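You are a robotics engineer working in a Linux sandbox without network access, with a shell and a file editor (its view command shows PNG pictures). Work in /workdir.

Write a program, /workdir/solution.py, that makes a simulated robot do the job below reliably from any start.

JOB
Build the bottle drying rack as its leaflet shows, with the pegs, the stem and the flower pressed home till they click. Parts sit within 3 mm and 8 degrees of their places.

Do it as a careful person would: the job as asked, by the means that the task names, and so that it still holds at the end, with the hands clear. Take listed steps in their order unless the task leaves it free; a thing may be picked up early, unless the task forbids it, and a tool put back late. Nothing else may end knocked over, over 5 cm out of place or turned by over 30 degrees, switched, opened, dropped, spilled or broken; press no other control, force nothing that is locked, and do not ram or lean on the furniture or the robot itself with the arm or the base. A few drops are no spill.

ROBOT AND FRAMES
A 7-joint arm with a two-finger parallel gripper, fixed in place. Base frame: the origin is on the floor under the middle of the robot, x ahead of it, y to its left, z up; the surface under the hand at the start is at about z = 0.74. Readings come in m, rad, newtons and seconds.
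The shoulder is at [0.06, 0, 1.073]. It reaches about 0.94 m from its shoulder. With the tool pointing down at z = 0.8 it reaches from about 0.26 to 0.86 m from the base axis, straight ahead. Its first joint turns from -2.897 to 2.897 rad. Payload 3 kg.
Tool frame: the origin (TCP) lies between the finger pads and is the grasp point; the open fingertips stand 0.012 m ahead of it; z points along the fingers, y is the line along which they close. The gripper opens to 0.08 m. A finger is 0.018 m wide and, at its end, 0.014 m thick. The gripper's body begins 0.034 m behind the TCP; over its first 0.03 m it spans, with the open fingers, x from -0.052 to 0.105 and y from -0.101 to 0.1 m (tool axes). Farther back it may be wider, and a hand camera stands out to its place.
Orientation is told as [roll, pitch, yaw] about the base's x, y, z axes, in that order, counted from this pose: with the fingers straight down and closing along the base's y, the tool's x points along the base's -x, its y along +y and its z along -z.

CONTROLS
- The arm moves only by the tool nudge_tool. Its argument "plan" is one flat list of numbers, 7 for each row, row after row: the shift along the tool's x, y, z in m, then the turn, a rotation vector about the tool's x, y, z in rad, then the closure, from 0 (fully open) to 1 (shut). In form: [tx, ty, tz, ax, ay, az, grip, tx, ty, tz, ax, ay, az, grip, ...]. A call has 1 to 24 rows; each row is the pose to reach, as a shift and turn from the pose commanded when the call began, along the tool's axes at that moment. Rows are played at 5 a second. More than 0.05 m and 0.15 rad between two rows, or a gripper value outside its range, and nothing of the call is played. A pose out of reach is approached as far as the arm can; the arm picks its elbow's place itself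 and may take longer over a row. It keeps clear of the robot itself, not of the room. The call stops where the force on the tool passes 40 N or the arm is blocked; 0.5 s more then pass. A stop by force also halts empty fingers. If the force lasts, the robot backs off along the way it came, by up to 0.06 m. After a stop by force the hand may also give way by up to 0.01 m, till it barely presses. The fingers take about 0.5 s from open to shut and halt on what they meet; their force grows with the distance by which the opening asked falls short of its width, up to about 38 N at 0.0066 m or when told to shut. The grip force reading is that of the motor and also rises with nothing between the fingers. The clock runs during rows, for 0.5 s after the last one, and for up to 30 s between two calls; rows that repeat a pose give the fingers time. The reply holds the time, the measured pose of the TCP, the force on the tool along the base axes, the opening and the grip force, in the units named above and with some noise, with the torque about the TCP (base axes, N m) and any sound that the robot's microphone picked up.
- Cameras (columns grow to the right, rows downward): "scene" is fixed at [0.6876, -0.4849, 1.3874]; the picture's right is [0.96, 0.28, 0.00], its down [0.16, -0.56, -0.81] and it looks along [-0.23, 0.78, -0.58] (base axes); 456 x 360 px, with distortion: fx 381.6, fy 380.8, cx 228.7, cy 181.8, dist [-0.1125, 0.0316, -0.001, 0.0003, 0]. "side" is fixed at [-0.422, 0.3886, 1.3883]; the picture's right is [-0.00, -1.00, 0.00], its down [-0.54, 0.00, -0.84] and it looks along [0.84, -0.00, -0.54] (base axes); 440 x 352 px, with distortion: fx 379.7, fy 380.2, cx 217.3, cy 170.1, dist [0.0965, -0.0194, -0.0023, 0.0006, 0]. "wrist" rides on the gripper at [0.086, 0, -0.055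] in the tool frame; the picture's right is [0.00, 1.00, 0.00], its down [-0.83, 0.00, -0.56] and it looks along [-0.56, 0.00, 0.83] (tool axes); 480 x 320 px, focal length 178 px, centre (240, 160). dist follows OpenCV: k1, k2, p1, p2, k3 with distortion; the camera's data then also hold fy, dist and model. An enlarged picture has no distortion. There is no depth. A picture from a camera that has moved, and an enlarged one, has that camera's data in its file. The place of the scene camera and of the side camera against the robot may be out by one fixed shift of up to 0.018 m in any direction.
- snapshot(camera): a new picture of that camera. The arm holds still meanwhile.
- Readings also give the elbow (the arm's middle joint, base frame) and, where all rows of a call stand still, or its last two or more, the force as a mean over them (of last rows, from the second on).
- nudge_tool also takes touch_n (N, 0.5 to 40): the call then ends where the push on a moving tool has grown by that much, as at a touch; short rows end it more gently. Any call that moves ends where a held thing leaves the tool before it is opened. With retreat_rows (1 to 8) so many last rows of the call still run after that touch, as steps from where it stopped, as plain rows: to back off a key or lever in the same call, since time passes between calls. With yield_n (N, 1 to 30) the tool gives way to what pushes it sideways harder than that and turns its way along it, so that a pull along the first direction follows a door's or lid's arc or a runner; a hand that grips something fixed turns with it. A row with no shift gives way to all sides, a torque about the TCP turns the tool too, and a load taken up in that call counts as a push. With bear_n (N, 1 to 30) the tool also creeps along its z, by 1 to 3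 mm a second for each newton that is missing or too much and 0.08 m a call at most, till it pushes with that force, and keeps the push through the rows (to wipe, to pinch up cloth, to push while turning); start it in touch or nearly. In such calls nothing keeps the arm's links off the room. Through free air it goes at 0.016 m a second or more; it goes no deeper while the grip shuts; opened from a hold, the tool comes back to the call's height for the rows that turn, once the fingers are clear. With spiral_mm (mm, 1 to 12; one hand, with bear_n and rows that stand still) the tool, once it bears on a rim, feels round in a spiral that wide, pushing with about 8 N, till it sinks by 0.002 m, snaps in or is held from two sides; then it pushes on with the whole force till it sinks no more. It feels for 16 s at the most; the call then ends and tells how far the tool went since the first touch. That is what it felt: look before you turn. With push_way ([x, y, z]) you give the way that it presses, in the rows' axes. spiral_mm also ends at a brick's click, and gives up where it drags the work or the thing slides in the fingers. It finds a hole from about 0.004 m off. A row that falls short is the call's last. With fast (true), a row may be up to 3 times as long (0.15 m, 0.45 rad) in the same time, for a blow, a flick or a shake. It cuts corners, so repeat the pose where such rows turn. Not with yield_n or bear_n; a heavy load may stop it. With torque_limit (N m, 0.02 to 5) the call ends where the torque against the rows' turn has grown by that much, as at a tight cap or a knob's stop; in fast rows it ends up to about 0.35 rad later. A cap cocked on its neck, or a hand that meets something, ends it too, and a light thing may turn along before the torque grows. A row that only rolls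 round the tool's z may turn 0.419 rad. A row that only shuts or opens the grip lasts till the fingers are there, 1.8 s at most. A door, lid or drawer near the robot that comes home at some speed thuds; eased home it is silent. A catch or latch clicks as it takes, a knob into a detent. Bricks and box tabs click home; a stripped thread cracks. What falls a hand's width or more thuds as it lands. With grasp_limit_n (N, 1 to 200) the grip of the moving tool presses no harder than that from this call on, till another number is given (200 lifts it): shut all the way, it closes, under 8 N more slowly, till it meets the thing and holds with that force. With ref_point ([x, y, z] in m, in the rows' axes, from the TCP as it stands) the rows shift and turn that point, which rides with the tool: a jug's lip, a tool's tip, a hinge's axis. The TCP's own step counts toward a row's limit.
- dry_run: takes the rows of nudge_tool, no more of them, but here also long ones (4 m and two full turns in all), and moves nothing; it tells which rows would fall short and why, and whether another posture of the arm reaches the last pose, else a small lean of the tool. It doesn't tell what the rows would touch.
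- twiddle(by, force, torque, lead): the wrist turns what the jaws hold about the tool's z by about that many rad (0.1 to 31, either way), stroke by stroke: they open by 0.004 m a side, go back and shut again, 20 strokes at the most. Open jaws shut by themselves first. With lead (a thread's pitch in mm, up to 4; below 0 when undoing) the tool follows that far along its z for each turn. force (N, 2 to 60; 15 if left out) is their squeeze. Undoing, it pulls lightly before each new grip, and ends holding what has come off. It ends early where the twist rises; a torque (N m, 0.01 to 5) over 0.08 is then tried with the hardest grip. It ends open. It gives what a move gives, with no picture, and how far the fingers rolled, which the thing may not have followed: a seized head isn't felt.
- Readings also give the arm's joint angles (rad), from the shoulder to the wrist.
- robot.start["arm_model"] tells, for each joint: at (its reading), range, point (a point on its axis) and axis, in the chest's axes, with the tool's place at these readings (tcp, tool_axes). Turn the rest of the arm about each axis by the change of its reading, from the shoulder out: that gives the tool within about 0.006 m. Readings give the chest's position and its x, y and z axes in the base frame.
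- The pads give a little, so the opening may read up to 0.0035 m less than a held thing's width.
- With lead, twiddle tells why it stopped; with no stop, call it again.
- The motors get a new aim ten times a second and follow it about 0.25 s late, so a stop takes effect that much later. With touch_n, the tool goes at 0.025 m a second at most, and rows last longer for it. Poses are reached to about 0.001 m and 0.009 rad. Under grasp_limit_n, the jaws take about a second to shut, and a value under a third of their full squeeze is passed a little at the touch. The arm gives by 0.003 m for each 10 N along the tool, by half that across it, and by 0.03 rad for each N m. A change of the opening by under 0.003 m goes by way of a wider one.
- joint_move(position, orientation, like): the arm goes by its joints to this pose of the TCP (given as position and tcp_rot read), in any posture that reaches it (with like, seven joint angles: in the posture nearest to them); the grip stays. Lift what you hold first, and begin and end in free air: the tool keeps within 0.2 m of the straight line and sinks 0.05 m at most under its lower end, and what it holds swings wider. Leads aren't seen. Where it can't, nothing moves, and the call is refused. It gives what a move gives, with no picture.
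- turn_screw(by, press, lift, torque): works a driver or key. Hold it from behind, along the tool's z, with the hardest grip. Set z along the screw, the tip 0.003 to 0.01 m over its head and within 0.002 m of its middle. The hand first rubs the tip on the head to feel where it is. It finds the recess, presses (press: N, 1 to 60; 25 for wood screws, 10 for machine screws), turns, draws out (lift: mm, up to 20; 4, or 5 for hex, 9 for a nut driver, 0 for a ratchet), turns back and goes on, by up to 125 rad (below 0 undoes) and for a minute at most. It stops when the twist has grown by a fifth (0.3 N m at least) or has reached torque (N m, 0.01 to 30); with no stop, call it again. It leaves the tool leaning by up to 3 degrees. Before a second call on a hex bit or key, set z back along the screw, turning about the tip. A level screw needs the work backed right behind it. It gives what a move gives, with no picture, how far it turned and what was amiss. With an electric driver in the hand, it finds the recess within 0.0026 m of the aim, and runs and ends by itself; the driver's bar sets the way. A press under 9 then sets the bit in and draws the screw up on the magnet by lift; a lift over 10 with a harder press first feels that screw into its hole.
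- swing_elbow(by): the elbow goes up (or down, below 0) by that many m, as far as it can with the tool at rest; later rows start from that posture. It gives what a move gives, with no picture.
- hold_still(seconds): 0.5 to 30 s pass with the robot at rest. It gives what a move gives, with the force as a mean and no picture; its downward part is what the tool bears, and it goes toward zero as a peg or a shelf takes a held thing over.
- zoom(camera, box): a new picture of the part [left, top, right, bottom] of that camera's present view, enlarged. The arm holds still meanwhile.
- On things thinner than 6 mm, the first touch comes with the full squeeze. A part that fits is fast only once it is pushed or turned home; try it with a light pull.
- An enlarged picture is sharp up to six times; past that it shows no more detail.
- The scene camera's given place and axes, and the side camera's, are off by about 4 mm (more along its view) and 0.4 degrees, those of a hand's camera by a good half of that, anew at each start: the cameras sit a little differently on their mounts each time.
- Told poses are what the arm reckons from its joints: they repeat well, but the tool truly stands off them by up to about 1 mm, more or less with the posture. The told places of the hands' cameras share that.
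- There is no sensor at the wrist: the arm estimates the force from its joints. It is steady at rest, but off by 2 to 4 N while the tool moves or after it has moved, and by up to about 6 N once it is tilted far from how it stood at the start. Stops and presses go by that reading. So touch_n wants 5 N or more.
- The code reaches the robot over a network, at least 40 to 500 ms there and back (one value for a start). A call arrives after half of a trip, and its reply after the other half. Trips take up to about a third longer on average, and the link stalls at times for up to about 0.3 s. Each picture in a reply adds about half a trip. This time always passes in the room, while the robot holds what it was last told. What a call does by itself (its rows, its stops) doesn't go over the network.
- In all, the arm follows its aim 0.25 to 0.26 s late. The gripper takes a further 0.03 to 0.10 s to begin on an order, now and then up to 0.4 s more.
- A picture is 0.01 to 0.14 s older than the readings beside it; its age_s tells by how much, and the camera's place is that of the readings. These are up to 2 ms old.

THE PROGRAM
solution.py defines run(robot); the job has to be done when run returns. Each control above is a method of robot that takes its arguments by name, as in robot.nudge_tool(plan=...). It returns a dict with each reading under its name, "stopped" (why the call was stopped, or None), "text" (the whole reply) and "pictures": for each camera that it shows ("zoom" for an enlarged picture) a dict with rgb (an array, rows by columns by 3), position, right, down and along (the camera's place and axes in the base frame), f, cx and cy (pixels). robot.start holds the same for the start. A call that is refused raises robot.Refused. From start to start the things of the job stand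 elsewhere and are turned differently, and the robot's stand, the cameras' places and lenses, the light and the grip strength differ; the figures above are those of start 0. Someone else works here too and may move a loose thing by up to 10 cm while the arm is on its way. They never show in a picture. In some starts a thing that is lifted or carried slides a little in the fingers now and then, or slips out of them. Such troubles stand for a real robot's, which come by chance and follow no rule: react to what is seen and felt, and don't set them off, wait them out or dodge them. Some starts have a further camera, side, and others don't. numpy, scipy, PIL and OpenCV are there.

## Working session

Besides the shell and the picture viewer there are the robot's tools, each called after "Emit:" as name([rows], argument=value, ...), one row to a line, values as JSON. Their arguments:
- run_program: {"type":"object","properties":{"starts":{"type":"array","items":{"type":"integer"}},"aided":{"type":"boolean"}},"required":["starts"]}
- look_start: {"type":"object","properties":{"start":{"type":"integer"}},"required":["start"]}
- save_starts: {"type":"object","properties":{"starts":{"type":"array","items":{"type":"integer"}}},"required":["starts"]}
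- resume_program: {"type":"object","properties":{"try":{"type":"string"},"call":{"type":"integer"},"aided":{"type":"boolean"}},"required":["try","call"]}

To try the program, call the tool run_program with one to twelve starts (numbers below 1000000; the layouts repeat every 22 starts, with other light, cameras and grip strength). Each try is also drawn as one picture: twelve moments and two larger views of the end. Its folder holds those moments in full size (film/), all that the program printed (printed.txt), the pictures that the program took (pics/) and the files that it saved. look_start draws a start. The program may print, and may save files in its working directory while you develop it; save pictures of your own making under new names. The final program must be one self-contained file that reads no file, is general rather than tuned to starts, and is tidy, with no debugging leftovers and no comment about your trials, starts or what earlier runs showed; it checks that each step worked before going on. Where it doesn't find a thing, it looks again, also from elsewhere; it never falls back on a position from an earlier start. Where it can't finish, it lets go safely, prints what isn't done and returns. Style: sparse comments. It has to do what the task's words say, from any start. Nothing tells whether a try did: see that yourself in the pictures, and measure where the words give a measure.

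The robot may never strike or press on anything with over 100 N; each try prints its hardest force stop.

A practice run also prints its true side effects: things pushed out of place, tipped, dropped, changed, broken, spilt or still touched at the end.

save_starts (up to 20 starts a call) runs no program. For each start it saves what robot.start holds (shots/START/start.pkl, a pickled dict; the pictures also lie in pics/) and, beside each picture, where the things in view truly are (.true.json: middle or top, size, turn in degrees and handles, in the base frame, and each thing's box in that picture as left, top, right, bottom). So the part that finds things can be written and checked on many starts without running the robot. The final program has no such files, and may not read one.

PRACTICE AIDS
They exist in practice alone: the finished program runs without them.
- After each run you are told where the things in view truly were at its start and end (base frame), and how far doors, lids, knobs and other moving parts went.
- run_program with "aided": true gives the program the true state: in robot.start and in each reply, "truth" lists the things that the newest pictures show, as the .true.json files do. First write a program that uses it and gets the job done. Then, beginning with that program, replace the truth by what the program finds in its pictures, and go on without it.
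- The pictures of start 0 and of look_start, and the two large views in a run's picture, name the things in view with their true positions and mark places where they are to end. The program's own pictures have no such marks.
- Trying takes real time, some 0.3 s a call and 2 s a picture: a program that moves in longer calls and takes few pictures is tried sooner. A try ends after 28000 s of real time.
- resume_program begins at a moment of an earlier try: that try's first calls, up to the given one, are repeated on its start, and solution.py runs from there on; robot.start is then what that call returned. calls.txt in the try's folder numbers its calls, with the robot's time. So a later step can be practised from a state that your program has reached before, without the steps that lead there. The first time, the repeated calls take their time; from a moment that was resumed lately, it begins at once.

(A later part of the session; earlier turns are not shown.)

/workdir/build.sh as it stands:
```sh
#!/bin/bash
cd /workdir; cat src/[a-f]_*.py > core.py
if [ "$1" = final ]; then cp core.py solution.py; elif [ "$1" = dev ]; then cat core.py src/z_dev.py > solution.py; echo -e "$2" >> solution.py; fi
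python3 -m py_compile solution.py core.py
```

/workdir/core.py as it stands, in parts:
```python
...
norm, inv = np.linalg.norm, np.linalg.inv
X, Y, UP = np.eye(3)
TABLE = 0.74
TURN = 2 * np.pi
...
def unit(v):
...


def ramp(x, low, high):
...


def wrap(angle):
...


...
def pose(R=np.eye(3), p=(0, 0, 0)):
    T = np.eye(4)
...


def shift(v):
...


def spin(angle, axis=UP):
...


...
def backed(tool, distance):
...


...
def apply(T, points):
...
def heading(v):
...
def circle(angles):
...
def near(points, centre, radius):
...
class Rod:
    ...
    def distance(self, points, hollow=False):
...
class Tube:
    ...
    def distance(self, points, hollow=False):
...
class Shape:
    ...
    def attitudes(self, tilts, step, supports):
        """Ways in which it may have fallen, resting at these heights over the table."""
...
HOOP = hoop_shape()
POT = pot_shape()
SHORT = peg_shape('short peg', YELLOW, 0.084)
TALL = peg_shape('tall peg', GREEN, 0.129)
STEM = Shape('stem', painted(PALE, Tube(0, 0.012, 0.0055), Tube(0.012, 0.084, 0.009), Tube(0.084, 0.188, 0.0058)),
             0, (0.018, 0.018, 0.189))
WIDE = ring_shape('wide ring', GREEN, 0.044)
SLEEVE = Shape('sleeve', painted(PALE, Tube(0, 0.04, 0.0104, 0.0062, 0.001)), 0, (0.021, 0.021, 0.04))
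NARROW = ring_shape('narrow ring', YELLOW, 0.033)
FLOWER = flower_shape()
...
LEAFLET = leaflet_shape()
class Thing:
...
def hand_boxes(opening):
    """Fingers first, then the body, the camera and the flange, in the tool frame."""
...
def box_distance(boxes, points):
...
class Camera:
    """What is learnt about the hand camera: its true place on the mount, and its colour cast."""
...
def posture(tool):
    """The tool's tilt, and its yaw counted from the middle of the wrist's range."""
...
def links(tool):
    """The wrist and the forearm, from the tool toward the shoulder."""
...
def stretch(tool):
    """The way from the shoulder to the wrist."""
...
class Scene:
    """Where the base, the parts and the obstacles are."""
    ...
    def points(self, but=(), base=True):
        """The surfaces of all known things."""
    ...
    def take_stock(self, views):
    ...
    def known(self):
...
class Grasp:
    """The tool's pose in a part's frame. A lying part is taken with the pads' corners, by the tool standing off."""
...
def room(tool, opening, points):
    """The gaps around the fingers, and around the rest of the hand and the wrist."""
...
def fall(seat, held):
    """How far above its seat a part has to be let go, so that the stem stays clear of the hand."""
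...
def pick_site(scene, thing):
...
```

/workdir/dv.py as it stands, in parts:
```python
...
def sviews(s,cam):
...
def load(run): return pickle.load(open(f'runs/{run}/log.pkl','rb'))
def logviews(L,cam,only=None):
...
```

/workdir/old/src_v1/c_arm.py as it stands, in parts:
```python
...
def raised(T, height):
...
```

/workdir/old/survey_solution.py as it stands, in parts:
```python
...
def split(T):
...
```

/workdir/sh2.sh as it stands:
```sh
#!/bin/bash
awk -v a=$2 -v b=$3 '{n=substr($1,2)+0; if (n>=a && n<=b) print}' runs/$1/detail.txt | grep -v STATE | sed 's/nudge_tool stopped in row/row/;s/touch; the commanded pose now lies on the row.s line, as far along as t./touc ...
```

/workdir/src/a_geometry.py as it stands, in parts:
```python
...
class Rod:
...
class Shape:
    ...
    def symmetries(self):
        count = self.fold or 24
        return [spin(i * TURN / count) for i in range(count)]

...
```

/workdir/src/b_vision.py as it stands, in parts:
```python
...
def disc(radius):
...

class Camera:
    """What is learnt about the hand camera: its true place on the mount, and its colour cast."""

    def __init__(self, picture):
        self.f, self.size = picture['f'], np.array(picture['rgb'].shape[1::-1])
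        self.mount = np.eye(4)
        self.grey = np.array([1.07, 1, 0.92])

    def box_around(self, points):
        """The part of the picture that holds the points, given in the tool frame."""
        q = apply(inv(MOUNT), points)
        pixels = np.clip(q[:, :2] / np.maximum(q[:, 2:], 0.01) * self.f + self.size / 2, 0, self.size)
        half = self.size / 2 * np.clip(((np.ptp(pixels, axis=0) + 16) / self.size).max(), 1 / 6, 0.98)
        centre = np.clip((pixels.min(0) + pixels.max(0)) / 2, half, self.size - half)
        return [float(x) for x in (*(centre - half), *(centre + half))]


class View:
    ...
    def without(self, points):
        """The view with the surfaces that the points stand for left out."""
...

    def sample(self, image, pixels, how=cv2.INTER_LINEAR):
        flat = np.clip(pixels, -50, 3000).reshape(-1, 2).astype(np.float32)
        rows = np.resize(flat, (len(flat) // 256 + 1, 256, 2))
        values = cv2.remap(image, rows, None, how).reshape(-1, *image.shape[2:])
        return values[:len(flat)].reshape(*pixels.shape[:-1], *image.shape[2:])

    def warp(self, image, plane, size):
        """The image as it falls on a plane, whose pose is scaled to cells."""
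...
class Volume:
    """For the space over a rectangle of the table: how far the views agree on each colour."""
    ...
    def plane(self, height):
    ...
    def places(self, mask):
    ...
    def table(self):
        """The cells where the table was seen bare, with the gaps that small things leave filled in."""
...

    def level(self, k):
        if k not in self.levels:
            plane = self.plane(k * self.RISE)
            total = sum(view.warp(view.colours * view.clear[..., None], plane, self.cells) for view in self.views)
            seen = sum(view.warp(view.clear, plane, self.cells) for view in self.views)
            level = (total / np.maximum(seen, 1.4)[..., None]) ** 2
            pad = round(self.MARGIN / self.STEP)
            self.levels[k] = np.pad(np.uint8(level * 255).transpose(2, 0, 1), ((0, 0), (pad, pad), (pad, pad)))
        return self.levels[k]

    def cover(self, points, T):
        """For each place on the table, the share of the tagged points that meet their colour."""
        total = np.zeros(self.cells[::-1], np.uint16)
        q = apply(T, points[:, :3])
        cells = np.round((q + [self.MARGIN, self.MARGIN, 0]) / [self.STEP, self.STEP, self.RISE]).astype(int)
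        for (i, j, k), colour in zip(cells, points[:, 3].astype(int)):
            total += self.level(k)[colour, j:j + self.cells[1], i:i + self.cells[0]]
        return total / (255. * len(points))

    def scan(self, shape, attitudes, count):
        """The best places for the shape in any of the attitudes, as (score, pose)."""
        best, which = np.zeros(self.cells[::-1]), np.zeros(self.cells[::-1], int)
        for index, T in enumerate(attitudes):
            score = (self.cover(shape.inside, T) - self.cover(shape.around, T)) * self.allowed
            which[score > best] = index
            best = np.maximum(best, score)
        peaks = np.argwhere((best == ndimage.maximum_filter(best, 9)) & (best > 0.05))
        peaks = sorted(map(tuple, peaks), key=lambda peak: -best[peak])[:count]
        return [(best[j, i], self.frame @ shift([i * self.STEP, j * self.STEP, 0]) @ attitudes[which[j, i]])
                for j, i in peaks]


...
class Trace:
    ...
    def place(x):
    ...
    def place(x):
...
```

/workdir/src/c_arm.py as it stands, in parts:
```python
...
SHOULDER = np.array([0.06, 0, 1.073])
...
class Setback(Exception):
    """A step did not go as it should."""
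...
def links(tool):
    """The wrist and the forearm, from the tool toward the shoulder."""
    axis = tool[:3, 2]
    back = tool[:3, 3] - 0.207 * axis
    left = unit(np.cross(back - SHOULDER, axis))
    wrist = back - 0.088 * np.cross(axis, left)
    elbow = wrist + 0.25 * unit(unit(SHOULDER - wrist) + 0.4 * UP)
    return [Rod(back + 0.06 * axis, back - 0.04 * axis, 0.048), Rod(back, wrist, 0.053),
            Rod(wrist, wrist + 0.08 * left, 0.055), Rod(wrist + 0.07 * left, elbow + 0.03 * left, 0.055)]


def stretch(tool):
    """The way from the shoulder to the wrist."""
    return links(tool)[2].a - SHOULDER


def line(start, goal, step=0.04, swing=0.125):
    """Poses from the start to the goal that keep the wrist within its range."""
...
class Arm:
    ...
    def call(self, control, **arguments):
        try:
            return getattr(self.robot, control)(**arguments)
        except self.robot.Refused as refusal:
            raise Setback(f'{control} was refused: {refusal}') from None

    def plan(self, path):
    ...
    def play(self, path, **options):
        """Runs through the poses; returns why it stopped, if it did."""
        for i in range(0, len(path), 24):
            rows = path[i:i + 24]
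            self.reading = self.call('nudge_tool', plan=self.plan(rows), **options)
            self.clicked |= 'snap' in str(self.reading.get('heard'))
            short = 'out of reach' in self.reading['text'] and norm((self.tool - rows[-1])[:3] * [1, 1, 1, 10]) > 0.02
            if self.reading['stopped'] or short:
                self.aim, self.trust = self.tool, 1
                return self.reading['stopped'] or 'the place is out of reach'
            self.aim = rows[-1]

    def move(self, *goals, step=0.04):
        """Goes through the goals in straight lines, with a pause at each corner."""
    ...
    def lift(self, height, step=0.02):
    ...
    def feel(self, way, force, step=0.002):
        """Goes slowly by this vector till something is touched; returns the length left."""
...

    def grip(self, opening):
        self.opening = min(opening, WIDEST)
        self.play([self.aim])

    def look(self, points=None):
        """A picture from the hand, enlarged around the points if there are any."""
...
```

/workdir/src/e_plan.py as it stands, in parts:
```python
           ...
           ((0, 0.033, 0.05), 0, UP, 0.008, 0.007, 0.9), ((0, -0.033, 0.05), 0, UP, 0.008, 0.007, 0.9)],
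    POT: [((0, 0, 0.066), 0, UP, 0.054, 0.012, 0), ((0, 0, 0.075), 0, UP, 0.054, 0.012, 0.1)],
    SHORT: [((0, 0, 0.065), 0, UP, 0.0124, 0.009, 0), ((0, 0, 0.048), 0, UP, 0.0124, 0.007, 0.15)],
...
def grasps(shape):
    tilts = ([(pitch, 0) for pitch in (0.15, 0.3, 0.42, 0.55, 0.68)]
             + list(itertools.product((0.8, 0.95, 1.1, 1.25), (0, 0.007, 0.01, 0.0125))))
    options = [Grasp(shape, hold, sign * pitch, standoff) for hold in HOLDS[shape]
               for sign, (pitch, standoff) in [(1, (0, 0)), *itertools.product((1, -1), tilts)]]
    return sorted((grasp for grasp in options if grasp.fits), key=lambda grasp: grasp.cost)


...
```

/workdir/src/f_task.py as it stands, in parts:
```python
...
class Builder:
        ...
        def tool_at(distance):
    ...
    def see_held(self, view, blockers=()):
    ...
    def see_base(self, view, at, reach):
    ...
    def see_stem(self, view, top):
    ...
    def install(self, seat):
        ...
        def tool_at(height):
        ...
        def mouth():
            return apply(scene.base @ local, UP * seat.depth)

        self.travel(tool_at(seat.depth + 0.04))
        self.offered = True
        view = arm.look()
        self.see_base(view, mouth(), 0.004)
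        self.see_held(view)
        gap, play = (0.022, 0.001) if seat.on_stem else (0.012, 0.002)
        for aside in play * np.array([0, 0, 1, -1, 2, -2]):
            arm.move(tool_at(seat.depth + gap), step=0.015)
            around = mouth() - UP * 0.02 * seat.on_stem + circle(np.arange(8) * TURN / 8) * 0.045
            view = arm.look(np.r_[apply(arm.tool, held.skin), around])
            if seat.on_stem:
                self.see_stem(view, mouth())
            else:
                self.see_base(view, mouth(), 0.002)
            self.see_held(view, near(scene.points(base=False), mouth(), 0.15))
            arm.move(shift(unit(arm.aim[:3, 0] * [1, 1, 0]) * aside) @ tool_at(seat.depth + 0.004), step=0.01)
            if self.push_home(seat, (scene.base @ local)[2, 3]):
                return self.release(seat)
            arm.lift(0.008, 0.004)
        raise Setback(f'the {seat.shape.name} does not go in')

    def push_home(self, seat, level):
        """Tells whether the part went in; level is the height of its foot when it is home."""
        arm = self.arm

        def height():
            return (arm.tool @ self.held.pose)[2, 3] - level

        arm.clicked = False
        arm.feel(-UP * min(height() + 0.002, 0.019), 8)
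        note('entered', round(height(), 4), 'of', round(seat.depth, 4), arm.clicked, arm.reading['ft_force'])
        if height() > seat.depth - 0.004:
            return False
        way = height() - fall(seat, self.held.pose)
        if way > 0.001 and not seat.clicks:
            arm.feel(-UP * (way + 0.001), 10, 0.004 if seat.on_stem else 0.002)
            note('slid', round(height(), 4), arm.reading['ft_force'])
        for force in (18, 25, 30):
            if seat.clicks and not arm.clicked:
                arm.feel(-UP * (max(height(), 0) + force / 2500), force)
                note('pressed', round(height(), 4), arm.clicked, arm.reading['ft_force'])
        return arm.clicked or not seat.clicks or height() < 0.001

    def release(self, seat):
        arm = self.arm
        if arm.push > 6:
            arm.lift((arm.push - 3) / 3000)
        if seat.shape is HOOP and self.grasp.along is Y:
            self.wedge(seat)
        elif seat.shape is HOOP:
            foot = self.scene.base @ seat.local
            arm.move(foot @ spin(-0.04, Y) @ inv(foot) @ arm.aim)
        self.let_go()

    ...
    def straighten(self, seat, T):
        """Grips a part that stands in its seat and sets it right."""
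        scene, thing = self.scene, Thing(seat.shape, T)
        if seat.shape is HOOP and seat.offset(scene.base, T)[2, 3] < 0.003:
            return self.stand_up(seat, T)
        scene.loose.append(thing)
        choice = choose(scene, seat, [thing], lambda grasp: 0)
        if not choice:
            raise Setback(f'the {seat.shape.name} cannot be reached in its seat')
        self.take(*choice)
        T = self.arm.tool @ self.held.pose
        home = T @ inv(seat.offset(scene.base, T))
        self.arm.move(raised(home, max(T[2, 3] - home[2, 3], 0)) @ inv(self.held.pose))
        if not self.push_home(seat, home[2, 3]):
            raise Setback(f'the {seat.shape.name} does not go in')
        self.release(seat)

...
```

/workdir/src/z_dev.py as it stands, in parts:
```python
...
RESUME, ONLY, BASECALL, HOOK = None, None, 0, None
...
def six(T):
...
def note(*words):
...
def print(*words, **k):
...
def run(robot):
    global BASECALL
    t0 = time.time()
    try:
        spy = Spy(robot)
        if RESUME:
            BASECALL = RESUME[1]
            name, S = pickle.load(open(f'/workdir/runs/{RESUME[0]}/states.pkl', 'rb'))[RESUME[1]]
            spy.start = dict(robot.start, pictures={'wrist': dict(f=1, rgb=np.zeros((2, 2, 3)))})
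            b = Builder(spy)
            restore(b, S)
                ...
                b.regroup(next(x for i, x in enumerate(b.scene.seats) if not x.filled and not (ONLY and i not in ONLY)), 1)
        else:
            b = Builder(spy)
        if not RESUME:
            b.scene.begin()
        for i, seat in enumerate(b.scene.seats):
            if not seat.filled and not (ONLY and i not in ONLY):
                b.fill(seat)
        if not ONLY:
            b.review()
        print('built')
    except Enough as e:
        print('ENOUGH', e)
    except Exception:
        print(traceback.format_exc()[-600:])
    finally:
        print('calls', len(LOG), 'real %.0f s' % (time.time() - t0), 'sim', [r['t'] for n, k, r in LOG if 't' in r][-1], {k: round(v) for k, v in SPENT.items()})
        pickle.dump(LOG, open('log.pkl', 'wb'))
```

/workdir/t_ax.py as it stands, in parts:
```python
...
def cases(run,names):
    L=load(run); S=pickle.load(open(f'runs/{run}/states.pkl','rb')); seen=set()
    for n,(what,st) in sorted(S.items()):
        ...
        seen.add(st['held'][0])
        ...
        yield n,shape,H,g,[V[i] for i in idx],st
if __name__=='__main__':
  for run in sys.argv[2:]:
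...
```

```bash
cd /workdir && python3 - <<'E'
p='src/c_arm.py'; s=open(p).read()
s=s.replace('''    def grip(self, opening):
''','''    def approach(self, goal):
        """Goes gently to the goal; tells whether something was touched on the way."""
        return bool(self.play(line(self.aim, goal, 0.005), touch_n=10))

    def spiral(self, force, width):
        """Feels round for a hole below, and presses into it."""
        down = [float(x) for x in -self.aim[2, :3]]
        self.play([self.aim] * 2, bear_n=force, spiral_mm=width * 1000, push_way=down)
        self.aim, self.trust = self.tool, 1

    def grip(self, opening):
''')
open(p,'w').write(s)
p='src/f_task.py'; s=open(p).read()
a=s.index("        gap, play = (0.022"); b=s.index("    def release(self")
s=s[:a]+'''        gap, play = (0.022, 0.001) if seat.on_stem else (0.012, 0.002)
        arm.clicked = False
        for aside in play * np.array([0, 0, 1, -1, 2, -2]):
            if not arm.approach(tool_at(seat.depth + gap)):
                around = mouth() - UP * 0.02 * seat.on_stem + circle(np.arange(8) * TURN / 8) * 0.045
                view = arm.look(np.r_[apply(arm.tool, held.skin), around])
                if seat.on_stem:
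                    self.see_stem(view, mouth())
                else:
                    self.see_base(view, mouth(), 0.002)
                self.see_held(view, near(scene.points(base=False), mouth(), 0.15))
                arm.approach(shift(unit(arm.aim[:3, 0] * [1, 1, 0]) * aside) @ tool_at(seat.depth + 0.004))
            if self.push_home(seat, (scene.base @ local)[2, 3]):
                return self.release(seat)
            arm.lift(gap, 0.006)
        raise Setback(f'the {seat.shape.name} does not go in')

    def push_home(self, seat, level):
        """Tells whether the part went in; level is the height of its foot when it is home."""
        arm, held = self.arm, self.held

        def height():
            return (arm.tool @ held.pose)[2, 3] - level

        if not arm.clicked:
            arm.feel(-UP * (height() + 0.006 if seat.clicks else min(height() + 0.002, 0.019)), 8)
        note('entered', round(height(), 4), 'of', round(seat.depth, 4), arm.clicked, arm.reading['ft_force'])
        entered = height() < seat.depth - 0.004
        if not seat.clicks:
            way = height() - fall(seat, held.pose)
            if entered and way > 0.001:
                arm.feel(-UP * (way + 0.001), 10, 0.004 if seat.on_stem else 0.002)
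            return entered
        above_rim = height() - seat.depth
        if not entered and not arm.clicked:
            arm.spiral(18, 0.004)
            note('spiral', round(height(), 4), arm.clicked, arm.reading['text'][:300].replace('\\n', ' '))
        for force in (18, 25):
            if not arm.clicked and height() < above_rim + seat.depth - 0.002 + entered:
                arm.feel(-UP * (max(height(), 0) + force / 2500), force)
                note('pressed', round(height(), 4), arm.clicked, arm.reading['ft_force'])
        if not arm.clicked and not entered:
            held.pose = inv(arm.tool) @ raised(arm.tool @ held.pose, -above_rim)
        return arm.clicked

'''+s[b:]
s=s.replace('''        self.arm.move(raised(home, max(T[2, 3] - home[2, 3], 0)) @ inv(self.held.pose))
''','''        self.arm.move(raised(home, max(T[2, 3] - home[2, 3], 0)) @ inv(self.held.pose))
        self.arm.clicked = False
''')
open(p,'w').write(s)
p='src/z_dev.py'; s=open(p).read()
s=s.replace('''    global BASECALL
''','''    global BASECALL, RESUME
    if isinstance(RESUME, list):
        def when(r):
            return next(float(l.split()[1]) for l in open(f'/workdir/runs/{r[0]}/calls.txt') if l.startswith(f'{r[1]} '))
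        RESUME = min(RESUME, key=lambda r: abs(when(r) - robot.start['t']))
''')
s=s.replace("        if not ONLY:\n","        if not ONLY or 17 in ONLY:\n")
open(p,'w').write(s)
E
./build.sh dev "RESUME=[('020_start23',276),('020_start22',357),('020_start26',348)]; MAXT=2000; ONLY=[12,16]
def HOOK(b,name,*a):
    if name=='pick': raise Enough('next')"
```

```text
(no output)
```

Emit:
resume_program(try="020_start26", call=348)

```text
start 26: the program ran to its end; ended at 665 s after 12 calls; force stops 0; side effects: none; picture: runs/023_start26/film.png
truly, at the start (base frame, m): drying rack base middle [0.508, -0.161, 0.756], turned -86.0 degrees; plate hoop middle [0.371, 0.285, 0.782], turned -90.0 degrees; plate hoop middle [0.371, 0.24, 0.782], turned -90.0 degrees; plate hoop middle [0.371, 0.195, 0.782], turned -90.0 degrees; plate hoop middle [0.371, 0.15, 0.782], turned -90.0 degrees; plate hoop middle [0.37, 0.105, 0.782], turned -90.0 degrees; wide branch ring middle [0.697, 0.185, 0.757], turned 0.0 degrees; narrow branch ring middle [0.333, -0.167, 0.757], turned -3.0 degrees; spacer sleeve middle [0.513, 0.259, 0.764], turned -134.0 degrees; spoon pot middle [0.704, -0.487, 0.78], turned -110.0 degrees; short bottle peg middle [0.368, -0.405, 0.788], turned -90.0 degrees; short bottle peg middle [0.368, -0.565, 0.788], turned -90.0 degrees; short bottle peg middle [0.468, -0.485, 0.788], turned -90.0 degrees; tall bottle peg middle [0.368, -0.485, 0.811], turned -90.0 degrees; tall bottle peg middle [0.468, -0.405, 0.811], turned -90.0 degrees; tall bottle peg middle [0.468, -0.565, 0.811], turned -90.0 degrees
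truly, at the end (base frame, m): drying rack base middle [0.508, -0.161, 0.756], turned -86.0 degrees; plate hoop middle [0.459, -0.149, 0.797], turned -85.0 degrees; plate hoop middle [0.451, -0.029, 0.797], turned -85.0 degrees; plate hoop middle [0.457, -0.12, 0.797], turned -85.0 degrees; plate hoop middle [0.453, -0.059, 0.797], turned -85.0 degrees; plate hoop middle [0.455, -0.09, 0.797], turned -85.0 degrees; wide branch ring middle [0.552, -0.052, 0.862], turned 94.0 degrees; narrow branch ring middle [0.552, -0.052, 0.928], turned 4.0 degrees; spacer sleeve middle [0.553, -0.052, 0.891], turned -172.0 degrees; spoon pot middle [0.563, -0.142, 0.799], turned 137.0 degrees; short bottle peg middle [0.449, -0.23, 0.803], turned 7.0 degrees; short bottle peg middle [0.579, -0.221, 0.803], turned 111.0 degrees; short bottle peg middle [0.514, -0.225, 0.803], turned 53.0 degrees; tall bottle peg middle [0.518, -0.291, 0.826], turned -23.0 degrees; tall bottle peg middle [0.584, -0.286, 0.826], turned -158.0 degrees; tall bottle peg middle [0.454, -0.295, 0.826], turned -53.0 degrees
#360 built
#360 calls 13 real 73 s sim 664.9 {'nudge_tool': 70, 'snapshot': 2, 'zoom': 1}
```

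Emit:
resume_program(try="020_start23", call=276)

```text
start 23: the program ran to its end; ended at 519 s after 8 calls; force stops 0; side effects: none; picture: runs/024_start23/film.png
truly, at the start (base frame, m): drying rack base middle [0.547, -0.004, 0.756], turned -94.0 degrees; plate hoop middle [0.422, 0.431, 0.782], turned -92.0 degrees; plate hoop middle [0.42, 0.387, 0.782], turned -92.0 degrees; plate hoop middle [0.418, 0.342, 0.782], turned -92.0 degrees; plate hoop middle [0.416, 0.297, 0.782], turned -92.0 degrees; plate hoop middle [0.414, 0.252, 0.782], turned -92.0 degrees; wide branch ring middle [0.561, 0.429, 0.761], turned 132.0 degrees; narrow branch ring middle [0.591, 0.234, 0.761], turned -90.0 degrees; spacer sleeve middle [0.738, 0.349, 0.76], turned 16.0 degrees; spoon pot middle [0.598, -0.438, 0.784], turned -104.0 degrees; short bottle peg middle [0.418, -0.255, 0.788], turned -90.0 degrees; short bottle peg middle [0.418, -0.415, 0.788], turned -90.0 degrees; short bottle peg middle [0.518, -0.335, 0.788], turned -90.0 degrees; tall bottle peg middle [0.418, -0.335, 0.811], turned -90.0 degrees; tall bottle peg middle [0.518, -0.255, 0.811], turned -90.0 degrees; tall bottle peg middle [0.518, -0.415, 0.811], turned -90.0 degrees
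truly, at the end (base frame, m): drying rack base middle [0.547, -0.004, 0.756], turned -94.0 degrees; plate hoop middle [0.507, 0.133, 0.797], turned -93.0 degrees; plate hoop middle [0.505, 0.099, 0.797], turned -94.0 degrees; plate hoop middle [0.504, 0.074, 0.797], turned -92.0 degrees; plate hoop middle [0.502, 0.044, 0.797], turned -93.0 degrees; plate hoop middle [0.5, 0.014, 0.797], turned -93.0 degrees; wide branch ring middle [0.561, 0.429, 0.761], turned 132.0 degrees; narrow branch ring middle [0.591, 0.234, 0.761], turned -90.0 degrees; spacer sleeve middle [0.738, 0.349, 0.76], turned 16.0 degrees; spoon pot middle [0.602, 0.007, 0.799], turned -47.0 degrees; short bottle peg middle [0.478, -0.065, 0.803], turned 12.0 degrees; short bottle peg middle [0.608, -0.073, 0.803], turned 102.0 degrees; short bottle peg middle [0.543, -0.069, 0.803], turned -123.0 degrees; tall bottle peg middle [0.539, -0.134, 0.826], turned -78.0 degrees; tall bottle peg middle [0.474, -0.13, 0.826], turned -94.0 degrees; tall bottle peg middle [0.604, -0.138, 0.826], turned -78.0 degrees
#284 ENOUGH next
#284 calls 9 real 45 s sim 519.0 {'nudge_tool': 40, 'snapshot': 2, 'zoom': 2}
```

```bash
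cd /workdir; for r in 023_start26 024_start23; do ./sh2.sh $r 0 999 420 | grep -v "base q"| sed 's/reach //;s/d(tool) //;s/ mm rot//;s/ deg//' | head -30; done
```

```text
#351 fit001 flower q 0.70 0.003 [ 0.5 -0.6 1. ] [ 0.2 -0.8 0.1] z 0.9874
#353 fit002 stem q 0.32 0.002 [-0.3 -0.5 -0.1] [ 0. -0. 0.] z 0.7605
#353 fit003 flower q 0.70 0.003 [ 0.5 0.3 -0. ] [-0.1 -0.1 0. ] z 0.9708
#355 t=653.1 row 5: touch | heard None [0.5514, -0.0517, 0.9651] [-0.5, 1.9, -0.3] 0.0391
#355 entered 0.0098 of 0.01 False [-0.5, 1.9, -0.3]
#356 t=657.6 row 2: it sank and bears again, or is held from two sides; the commanded pose i | heard None [0.55, -0.0534, 0.9548] [-0.4, -0.8, -1.5] 0.0387
#356 spiral -0.0005 False t: 657.6 position: [0.55, -0.0534, 0.9548] tcp_rot: [-0.007, 0.167, -3.066] ft_force: [-0.4, -0.8, -1.5] mean force: [-3.06, -0.07, 6.96] wrist_torque: [0.2, 0.09, 0.21] grip_width: 0.0387 grip_force: 31.6 joint angles: [1.365, -0.501, -1.511, 2.461, -0.763, 0.684, -2.801] elbow: [0.1101, -0.1611, 1
#357 t=659.4 row 4: touch | heard None [0.5505, -0.0533, 0.9548] [-1.4, 1.2, -2.3] 0.0387
#357 pressed -0.0005 False [-1.4, 1.2, -2.3]
#358 t=661.5 row 5: touch | heard snap [0.5505, -0.0531, 0.9551] [-2.1, 1.2, -1.1] 0.0387
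#358 pressed -0.0002 True [-2.1, 1.2, -1.1]
#360 built
#360 calls 13 real 73 s sim 664.9 {'nudge_tool': 70, 'snapshot': 2, 'zoom': 1}
#278 fit001 stem q 0.67 0.003 [-0.3 0.2 -0.4] [-0.1 0.5 0. ] z 0.8128
#280 fit003 stem q 0.72 0.003 [ 0.1 -0.5 0.2] [-0.1 0.1 0. ] z 0.7845
#282 t=514.2 row 9: touch | heard snap [0.6025, 0.097, 0.9391] [-5.2, -2.1, 0.6] 0.011
#282 entered 0.0048 of 0.012 True [-5.2, -2.1, 0.6]
#284 ENOUGH next
#284 calls 9 real 45 s sim 519.0 {'nudge_tool': 40, 'snapshot': 2, 'zoom': 2}
```

```bash
cd /workdir && cat t_plan2.py; python3 t_plan2.py 7 2 2>&1 | cut -c1-170 | grep -i "pot\|stem\|flower\|start\|NONE" | head -20; ls shots/7/ shots/7/pics
```

```text
from dv import *
import sys,time
# planner on every layout from the truth; the stem and the leaflet come from the layouts' logs where known
for s in map(int,sys.argv[1:]):
    cam=Camera(dict(f=178,rgb=np.zeros((320,480,3)))); cam.mount,cam.grey,B=pickle.load(open('calib.pkl','rb'))[s]
    V,truth=sviews(s,cam); sc=Scene(None); sc.base=B; sc.find_fallen=lambda *a:print('  missing',a[0].name); sc.take_stock(V['near']+V['far'])
    out=[]
    for seat in sc.seats:
        t0=time.time()
        later=functools.cache(lambda g: placing(sc,seat,inv(g.local),g.loosened)[0])
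        c=choose(sc,seat,[t for t in sc.loose if t.shape is seat.shape],later)
        if not c: out.append(seat.shape.name+' NONE'); sc.loose=[t for t in sc.loose if t.shape is not seat.shape]; seat.filled=True; continue
        th,T,g=c; tool=T@g.local; cost=pick_site(sc,th).cost(tool,g.opening,.034)
        if cost+g.cost>0.15 or later(g)>.15 and seat.shape is not HOOP: out.append('%s r%.2f tilt%.2f st%.3f room%s g%.2f c%.2f l%.2f %.1fs'%(seat.shape.name,norm(T[:2,3]),norm(posture(tool)[0]),norm(stretch(tool)),np.round(room(tool,g.opening,sc.points([th])),3),g.cost,cost,later(g),time.time()-t0))
        sc.loose.remove(th); seat.filled=True
    print(s,*out,sep='\n   ')
   pot NONE
   flower r0.90 tilt0.79 st0.710 room[1.    0.007] g0.67 c0.73 l0.20 0.3s
   pot r0.85 tilt0.67 st0.674 room[0.071 0.002] g0.45 c0.86 l0.01 2.1s
shots/7/:
pics
start.pkl

shots/7/pics:
000_scene.json
000_scene.png
000_scene.true.json
000_side.json
000_side.png
000_side.true.json
000_wrist.json
000_wrist.png
000_wrist.true.json
```

```bash
cd /workdir && cat > t_l7.py <<'E'
from dv import *
import sys
s=7
cam=Camera(dict(f=178,rgb=np.zeros((320,480,3)))); cam.mount,cam.grey,B=pickle.load(open('calib.pkl','rb'))[s]
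V,truth=sviews(s,cam); sc=Scene(None); sc.base=B; sc.find_fallen=lambda *a:print('  missing',a[0].name); sc.take_stock(V['near']+V['far'])
pickle.dump(([(t.shape.name,t.pose) for t in sc.loose],sc.base,sc.leaflet.pose,sc.doubt),open('l7.pkl','wb'))
for t in sc.loose:
    if t.shape not in (HOOP,): print(t.shape.name,t.pose[:3,3],round(norm(t.pose[:2,3]),3))
print(B[:3,3],sc.leaflet.pose[:3,3])
E
python3 t_l7.py; python3 mont.py v/a.png 2 560 shots/7/pics/000_scene.png shots/7/pics/000_side.png
```

```text
pot [0.8565 0.3078 0.7404] 0.91
short peg [0.5723 0.1393 0.7444] 0.589
short peg [0.6841 0.0254 0.7454] 0.685
short peg [0.6998 0.1518 0.7445] 0.716
tall peg [0.628  0.0825 0.7446] 0.633
tall peg [0.643  0.2094 0.7438] 0.676
tall peg [0.7552 0.0952 0.7451] 0.761
stem [0.7359 0.2721 0.7455] 0.785
wide ring [0.4149 0.7366 0.7389] 0.845
sleeve [0.2821 0.7302 0.7429] 0.783
narrow ring [0.2443 0.7807 0.743 ] 0.818
flower [0.3733 0.8242 0.7401] 0.905
[0.4893 0.4024 0.7394] [0.644  0.5382 0.7381]
```

View /workdir/v/a.png

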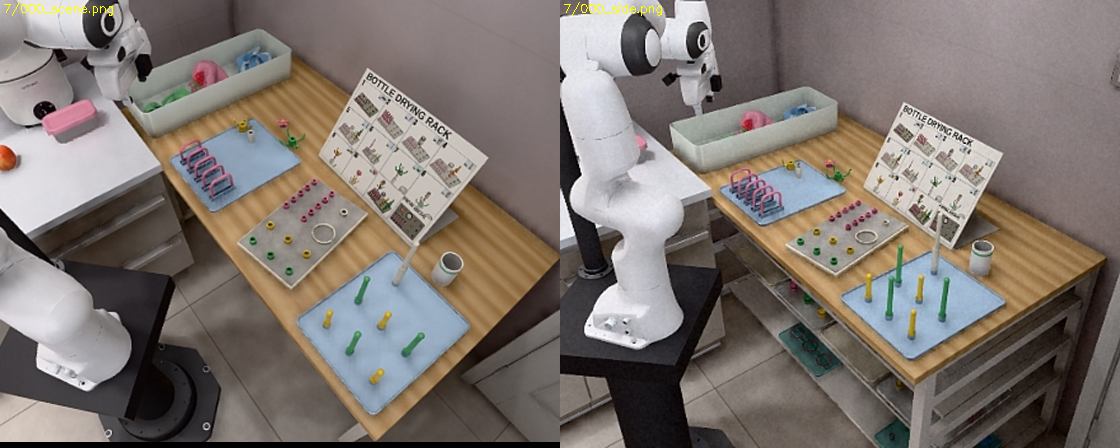

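```bash
cd /workdir && ./build.sh && cat > t_l7b.py <<'E'
from dv import *
SH={s.name:s for s in (HOOP,POT,SHORT,TALL,STEM,WIDE,SLEEVE,NARROW,FLOWER)}
lo,B,LF,doubt=pickle.load(open('l7.pkl','rb'))
sc=Scene(None); sc.base=B; sc.leaflet=Thing(LEAFLET,LF); sc.doubt=doubt; sc.loose=[Thing(SH[n],T) for n,T in lo if n!='hoop']
pot=sc.loose[0]; pot.pose=shift(pot.pose[:3,3]); site=pick_site(sc,pot)
for hold in [((0,0,.066),0,UP,.054,.012,0),((0,0,.076),0,UP,.054,.012,0),((0,.0255,.075),0,UP,.003,.008,0),((0,-.0255,.075),0,UP,.003,.008,0)]:
    res=[]
    for p in np.r_[-1.25:-.3:.05,.3:1.25:.05]:
        g=Grasp(POT,hold,p,0)
        if not g.fits: continue
        for y in np.arange(0,TURN,.06):
            tool=pot.pose@spin(y)@g.local
            st=norm(stretch(tool))
            if st>.712 or abs(posture(tool)[1])>2.65: continue
            gap=min(min(room(T,g.opening,site.points)) for T in (tool,backed(tool,.034)))
            res.append((round(gap,4),round(p,2),round(wrap(y-heading(pot.pose[:3,3])),2),round(st,3),round(posture(tool)[1],2)))
    print(hold[0],sorted(res)[::-1][:3],[r for r in sorted(res)[::-1] if abs(r[1])<.7][:1])
E
python3 t_l7b.py | sed 's/np.float64//g;s/[()]//g'
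```

```text
0, 0, 0.066 [-0.0025, -0.7, 0.97, 0.712, 0.17, -0.0027, -0.75, 0.97, 0.71, 0.17, -0.0045, -0.8, 0.97, 0.708, 0.17] [-0.0048, -0.5, -0.75, 0.711, -1.56]
0, 0, 0.076 [0.0032, -0.4, 0.61, 0.711, -0.19, 0.0015, -0.35, 0.43, 0.711, -0.37, 0.0014, -0.4, 0.55, 0.709, -0.25] [0.0032, -0.4, 0.61, 0.711, -0.19]
0, 0.0255, 0.075 [] []
0, -0.0255, 0.075 [] []
```

```bash
cd /workdir && sed -i 's/        if not g.fits: continue/        if not g.fits and hold[3]>.01: continue/' t_l7b.py && sed -i 's/res.append((round(gap,4)/res.append((round(gap,4)/; s/if st>.712/if st>.708/' t_l7b.py && python3 t_l7b.py | sed 's/np.float64//g;s/[()]//g'; grep -h "pot at" runs/020_*/detail.txt | cut -c1-150; python3 - <<'E'
import json
for s in range(22):
    d=json.load(open(f'/workdir/shots/{s}/pics/000_scene.true.json'))
    T=d['things'] if isinstance(d,dict) else d
    p=[t for t in T if 'pot' in t['name']]
    if p: c=p[0].get('centre') or p[0].get('middle'); print(s,round((c[0]**2+c[1]**2)**.5,2),end='; ')
E
```

```text
0, 0, 0.066 [-0.0045, -0.85, 0.97, 0.707, 0.17, -0.0048, -0.65, 0.43, 0.683, -0.37, -0.0051, -0.9, 0.97, 0.706, 0.17] [-0.0048, -0.65, 0.43, 0.683, -0.37]
0, 0, 0.076 [0.001, -0.45, 0.61, 0.705, -0.19, -0.0002, -0.4, 0.49, 0.707, -0.31, -0.0007, -0.45, 0.67, 0.708, -0.13] [0.001, -0.45, 0.61, 0.705, -0.19]
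0, 0.0255, 0.075 [0.0073, -0.35, 0.67, 0.703, -0.16, 0.0069, 0.35, 2.35, 0.706, 1.57, 0.0056, -0.35, 0.73, 0.704, -0.1] [0.0073, -0.35, 0.67, 0.703, -0.16]
0, -0.0255, 0.075 [0.0096, -0.9, 0.79, 0.706, 0.01, 0.0084, -0.85, 0.79, 0.708, 0.01, 0.0074, -0.35, -0.81, 0.707, -1.6] [0.0074, -0.35, -0.81, 0.707, -1.6]
#143 pot at [0.7919 0.1014 0.7452] lean 2 wrist 0.92 tilt 0.14 stretch 0.658 room [0.0159 0.017 ] grasp [0.    0.    0.066] 0.03 later 0.01 0.5s
#143 pot at [ 0.5971 -0.439   0.7452] lean 1 wrist -1.16 tilt 0.01 stretch 0.612 room [0.0431 0.0205] grasp [0.    0.    0.066] 0.00 later 0.02 0.8s
#138 pot at [0.7201 0.2106 0.7449] lean 1 wrist 1.50 tilt 0.16 stretch 0.632 room [0.0581 0.0203] grasp [0.    0.    0.066] 0.03 later 0.03 0.6s
#140 pot at [ 0.705  -0.4862  0.7401] lean 1 wrist 1.65 tilt 0.30 stretch 0.685 room [0.0719 0.0193] grasp [0.    0.    0.066] 0.08 later 0.00 0.5s
#142 pot at [0.738  0.2858 0.741 ] lean 1 wrist 0.54 tilt 0.02 stretch 0.655 room [0.0427 0.0235] grasp [0.    0.    0.066] 0.00 later 0.02 0.2s
#152 pot at [ 0.6478 -0.3585  0.7451] lean 1 wrist 0.62 tilt 0.15 stretch 0.614 room [0.0376 0.0187] grasp [0.    0.    0.066] 0.03 later 0.00 0.6s
#142 pot at [0.7908 0.1981 0.7448] lean 1 wrist 1.21 tilt 0.02 stretch 0.677 room [0.0545 0.0262] grasp [0.    0.    0.066] 0.00 later 0.02 0.2s
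#138 pot at [0.7601 0.1566 0.7451] lean 1 wrist 0.74 tilt 0.01 stretch 0.635 room [0.0197 0.0179] grasp [0.    0.    0.066] 0.00 later 0.02 0.4s
0 0.8; 1 0.74; 2 0.85; 3 0.75; 4 0.86; 5 0.79; 6 0.74; 7 0.91; 8 0.82; 9 0.78; 10 0.78; 11 0.7; 12 0.76; 13 0.84; 14 0.82; 15 0.81; 16 0.76; 17 0.89; 18 0.92; 19 0.78; 20 0.79; 21 0.71; 
```

```bash
cd /workdir && cat >> t_l7b.py <<'E'
print()
for hold,p,y in [(((0,0,.076),0,UP,.054,.012,0),-.45,.61),(((0,0,.076),0,UP,.054,.012,0),.45,.61+np.pi),(((0,0,.076),0,UP,.054,.012,0),-.45,-.65),(((0,0,.076),0,UP,.054,.012,0),-.35,0),(((0,0,.076),0,UP,.054,.012,0),.35,np.pi)]:
    g=Grasp(POT,hold,p,0); tool=pot.pose@spin(y+heading(pot.pose[:3,3]))@g.local
    for T in (tool,backed(tool,.034)):
        q=apply(inv(T),site.points)
        print(p,round(y,2),round(norm(stretch(T)),3),[int(1e3*box_distance([b],q).min()) for b in hand_boxes(g.opening)[6:]],[int(1e3*r.distance(site.points).min()) for r in links(T)])
E
python3 t_l7b.py | tail -10
```

```text
-0.45 0.61 0.705 [47, 16, 86, 49, 26] [33, 8, 0, 11]
-0.45 0.61 0.69 [32, 2, 79, 52, 26] [39, 40, 34, 42]
0.45 3.75 0.705 [47, 16, 55, 66, 26] [33, 8, 0, 11]
0.45 3.75 0.69 [32, 2, 54, 78, 26] [39, 40, 34, 42]
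-0.45 -0.65 0.709 [11, 1, 85, 41, 18] [30, 0, 0, 41]
-0.45 -0.65 0.694 [8, 7, 78, 44, 19] [35, 34, 32, 63]
-0.35 0 0.706 [16, 23, 100, -12, -14] [25, 0, -3, 21]
-0.35 0 0.691 [36, 41, 93, -17, -16] [30, 32, 30, 47]
0.35 3.14 0.706 [16, 23, 33, 105, 23] [25, 0, -3, 21]
0.35 3.14 0.691 [36, 41, 22, 108, 23] [30, 32, 30, 47]
```

```bash
cd /workdir && python3 - <<'E'
p='src/e_plan.py'; s=open(p).read()
s=s.replace("    POT: [((0, 0, 0.066), 0, UP, 0.054, 0.012, 0), ((0, 0, 0.075), 0, UP, 0.054, 0.012, 0.1)],","    POT: [((0, 0, z), 0, UP, 0.054, 0.012, cost) for z, cost in ((0.066, 0), (0.075, 0.1), (0.081, 0.25))],")
s=s.replace("(0.15, 0.3, 0.42, 0.55, 0.68)","(0.15, 0.3, 0.38, 0.46, 0.56, 0.68)")
open(p,'w').write(s)
p='src/a_geometry.py'; s=open(p).read()
s=s.replace("count = self.fold or 24","count = self.fold or 36")
open(p,'w').write(s)
p='src/c_arm.py'; s=open(p).read()
s=s.replace("Rod(back + 0.06 * axis, back - 0.04 * axis, 0.048), Rod(back, wrist, 0.053)","Rod(back + 0.06 * axis, back - 0.04 * axis, 0.047), Rod(back, wrist, 0.051)")
s=s.replace("Rod(wrist, wrist + 0.08 * left, 0.055)","Rod(wrist + 0.02 * left, wrist + 0.08 * left, 0.054)")
s=s.replace("""            return getattr(self.robot, control)(**arguments)
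        except self.robot.Refused as refusal:
            raise Setback(f'{control} was refused: {refusal}') from None
""","""            reply = getattr(self.robot, control)(**arguments)
        except self.robot.Refused as refusal:
            raise Setback(f'{control} was refused: {refusal}') from None
        self.clicked |= 'snap' in str(reply.get('heard'))
        return reply
""").replace("""            self.clicked |= 'snap' in str(self.reading.get('heard'))
""","")
open(p,'w').write(s)
E
./build.sh; python3 t_plan2.py 7 2 2>&1 | cut -c1-170
```

```text
7
   pot r0.91 tilt0.37 st0.709 room[0.044 0.005] g0.37 c0.73 l0.01 4.6s
   wide ring r0.85 tilt0.37 st0.679 room[0.048 0.012] g0.12 c0.21 l0.00 0.1s
   flower r0.90 tilt0.78 st0.707 room[1.    0.007] g0.67 c0.76 l0.30 0.3s
2
   pot r0.85 tilt0.67 st0.674 room[0.071 0.003] g0.45 c0.76 l0.01 5.1s
   short peg r0.68 tilt0.01 st0.606 room[0.051 0.013] g0.00 c0.22 l0.07 0.9s
```

```bash
cd /workdir && python3 - <<'E'
p='src/c_arm.py'; s=open(p).read()
s=s.replace("return links(tool)[2].a - SHOULDER","return links(tool)[1].b - SHOULDER")
open(p,'w').write(s)

p='src/b_vision.py'; s=open(p).read()
s=s.replace('''    def sample(self, image''','''    def since(self, earlier):
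        """The view with colours only where it differs from an earlier one from the same place."""
        view = copy.copy(self)
        now, then = (np.log(cv2.GaussianBlur(each.rgb, (0, 0), 0.8) + 10) for each in (self, earlier))
        now -= np.median(now - then, axis=(0, 1))
        change = np.maximum(now - cv2.dilate(then, disc(1)), cv2.erode(then, disc(1)) - now).max(-1)
        view.colours = self.colours * ramp(change, 0.02, 0.08)[..., None]
        return view

    def sample(self, image''')
s=s.replace('''    def level(self, k):
''','''    def clearance(self, points):
        """How far the points are from anything that stands on the table."""
        bare, seen = (sum(view.warp(image(view), self.plane(TABLE), self.cells) for view in self.views)
                      for image in (lambda view: view.bare * view.clear, lambda view: view.clear))
        free = cv2.morphologyEx(np.uint8(bare > 0.7 * seen + 0.1), cv2.MORPH_CLOSE, disc(1))
        return cKDTree(self.places(1 - free)[:, :2]).query(points[:, :2])[0]

    def level(self, k):
''')
s=s.replace('''    def cover(self, points, T):
''','''    def blobs(self, colour, count):
        """The points where the views agree most on the colour."""
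        pad, layers = round(self.MARGIN / self.STEP), np.arange(1, 30) + round(TABLE / self.RISE)
        stack = np.array([self.level(k)[colour, pad:-pad, pad:-pad] for k in layers], np.float32)
        stack = ndimage.gaussian_filter(stack, (0.7, 1.5, 1.5)) * self.allowed / 255
        best, which = stack.max(0), stack.argmax(0)
        return [apply(self.plane(layers[which[j, i]] * self.RISE), np.array([i, j, 0]))
                for j, i in peaks(best, 15, count)]

    def cover(self, points, T):
''')
s=s.replace('''        peaks = np.argwhere((best == ndimage.maximum_filter(best, 9)) & (best > 0.05))
        peaks = sorted(map(tuple, peaks), key=lambda peak: -best[peak])[:count]
        return [(best[j, i], self.frame @ shift([i * self.STEP, j * self.STEP, 0]) @ attitudes[which[j, i]])
                for j, i in peaks]
''','''        return [(best[j, i], self.frame @ shift([i * self.STEP, j * self.STEP, 0]) @ attitudes[which[j, i]])
                for j, i in peaks(best, 9, count)]
''')
s=s.replace('''class Camera:
''','''def peaks(image, apart, count):
    found = np.argwhere((image == ndimage.maximum_filter(image, apart)) & (image > 0.04))
    return sorted(map(tuple, found), key=lambda peak: -image[peak])[:count]


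class Camera:
''')
open(p,'w').write(s)
E
./build.sh; cat > t_chg.py <<'E'
from dv import *
import sys,time
SH={s.name:s for s in (HOOP,POT,SHORT,TALL,STEM,WIDE,SLEEVE,NARROW,FLOWER)}
def scene_of(st):
    sc=Scene(None); sc.base=st['base']; sc.leaflet=Thing(LEAFLET,st['leaflet']); sc.doubt=st['doubt']; sc.loose=[Thing(SH[n],T) for n,T in st['loose']]
    for x,f in zip(sc.seats,st['filled']): x.filled=f
    cam=Camera(dict(f=1,rgb=np.zeros((2,2,3)))); cam.f,cam.size,cam.mount,cam.grey=st['cam']
    return sc,cam
def sweeps(L):
    idx=[i for i,(n,k,r) in enumerate(L) if n=='snapshot']; out=[]; run=[]
    for i in idx:
        if run and any(L[j][0]=='zoom' for j in range(run[-1],i)) or run and i-run[-1]>4: 
            if len(run)>=9: out.append(run[-9:])
            run=[]
        run.append(i)
    if len(run)>=9: out.append(run[-9:])
    return out
if __name__=='__main__':
  ims=[]
  for run in sys.argv[1:]:
    L=load(run); S=pickle.load(open(f'runs/{run}/states.pkl','rb')); n=min(k for k,v in S.items() if v[0]=='regroup' and k>100 and k!=299 and v[1]['held'] and v[1]['held'][0]!='stem'); sc,cam=scene_of(S[n][1]); shape=SH[S[n][1]['held'][0]]
    sw=sweeps(L); a=sw[0]; b=[x for x in sw if x[0]>n][0]; V=logviews(L,cam,a+b); print(run,n,shape.name,L[n][2]['position'],a,b)
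    views=[V[j].since(V[i]).without(sc.known()) for i,j in zip(a,b)]
    t0=time.time(); vol=Volume(views,spin(heading(sc.base[:3,3]))@shift(X*.56),(.85,1.5)); print(np.round(vol.blobs(shape.colour,5),3),time.time()-t0)
    for k in (2,6): ims+=[np.uint8(views[k].rgb[...,::-1]),np.uint8(255*(views[k].colours[...,shape.colour]*.8+.2*(1-views[k].clear)))[...,None].repeat(3,2)]
  cv2.imwrite('v/a.png',np.vstack([np.hstack(ims[i:i+2]) for i in range(0,len(ims),2)]))
E
python3 t_chg.py 017_start4 020_start23
```

```text
017_start4 199 sleeve [0.5142, 0.2416, 1.0232] [7, 9, 11, 13, 15, 17, 19, 21, 23] [204, 206, 208, 210, 212, 214, 216, 218, 220]
[[ 1.083  0.16   0.832]
 [ 0.457 -0.936  0.804]
 [ 1.03   0.083  0.856]
 [ 0.483 -0.944  0.84 ]
 [ 0.923  0.465  0.856]] 1.0544991493225098
020_start23 392 flower [0.6116, 0.1217, 1.0085] [7, 9, 11, 13, 15, 17, 19, 21, 23] [397, 399, 401, 403, 405, 407, 409, 411, 413]
[[0.702 0.735 0.784]
 [0.633 0.691 0.808]
 [0.648 0.739 0.76 ]
 [0.64  0.583 0.856]
 [0.588 0.23  0.764]] 1.0515985488891602
```

View /workdir/v/a.png

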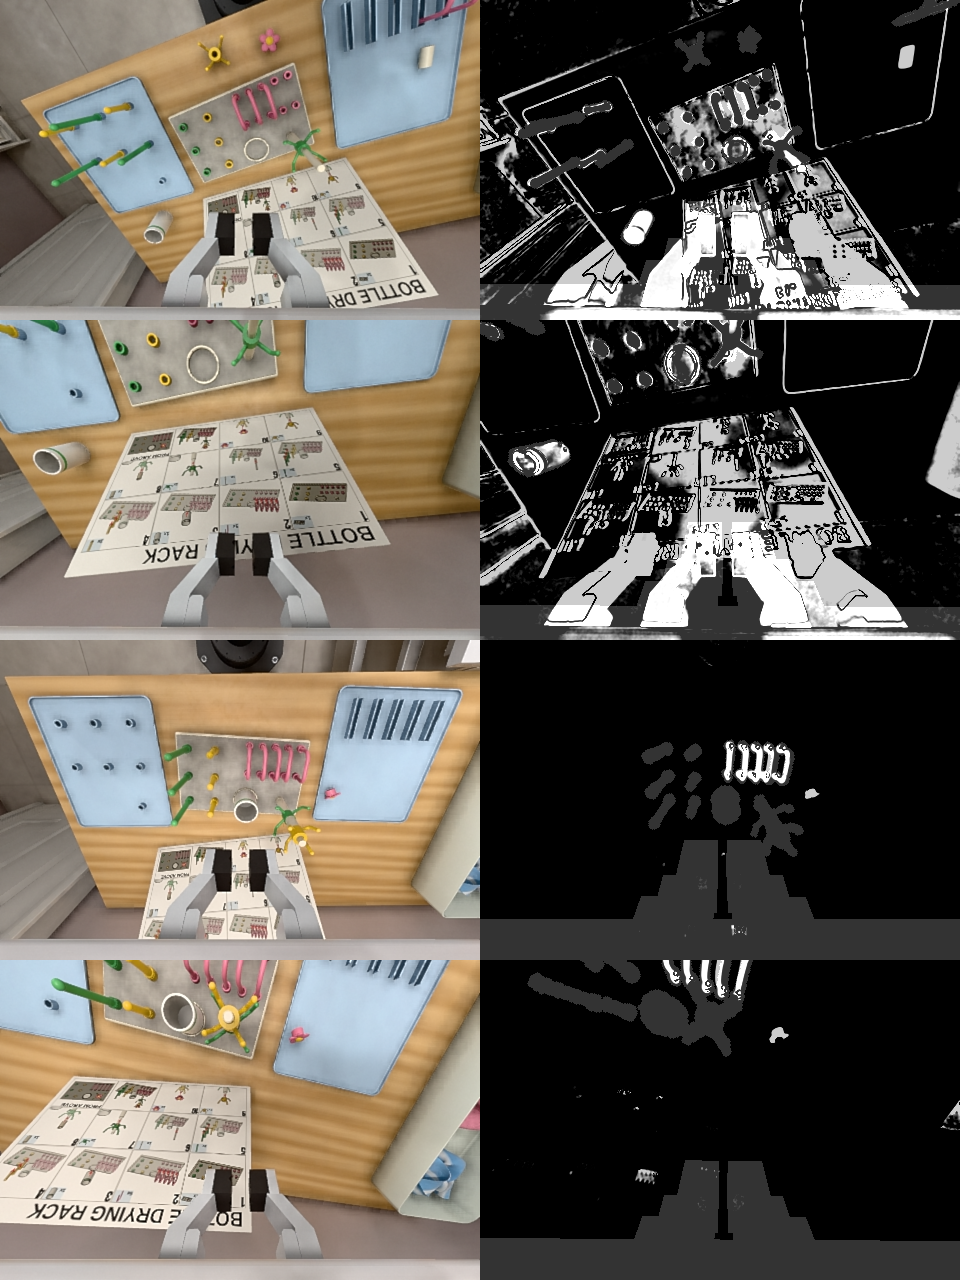

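```bash
cd /workdir && python3 - <<'E'
from t_chg import *
for run,a,b in (('017_start4',range(7,24,2),range(204,221,2)),('020_start23',range(7,24,2),range(397,414,2))):
    L=load(run); cam=Camera(dict(f=178,rgb=np.zeros((320,480,3)))); V=logviews(L,cam,[*a,*b])
    for i,j in list(zip(a,b))[::2]: print(run,six(inv(V[i].told)@V[j].told), np.median(np.log(V[j].rgb+10)-np.log(V[i].rgb+10),axis=(0,1)))
E
```

```text
017_start4 [-0.8  1.8  0.4 -3.9 -1.  -2.9] [-0.1398 -0.1401 -0.1405]
017_start4 [-1.7  0.7 -0.3 -0.7 -5.5 10.8] [0.0292 0.0294 0.0296]
017_start4 [-3.1  0.2 -1.3  0.7 -1.4  5.3] [-0.0102 -0.0104 -0.0105]
017_start4 [-2.9  0.7  0.6 -2.  -2.9  5.5] [0. 0. 0.]
017_start4 [-3.4  0.7 -0.3  3.6 -1.7  1.8] [-0.0223 -0.0223 -0.0229]
020_start23 [ 4.5 -0.3 -0.6 -6.1 -2.2 -7. ] [0.0658 0.0663 0.0661]
020_start23 [ 3.8 -0.4  0.1 -2.9  5.9 -2.3] [-0.0618 -0.0621 -0.0625]
020_start23 [ 3.4  0.4 -0.1 -3.4  4.  -8.3] [0.0713 0.0729 0.0728]
020_start23 [ 3.7 -0.1  0.2  2.9  0.1 -2.6] [0. 0. 0.]
020_start23 [ 3.6  0.1 -0.8  1.9  3.9 -7.7] [-0.0358 -0.0354 -0.0351]
```

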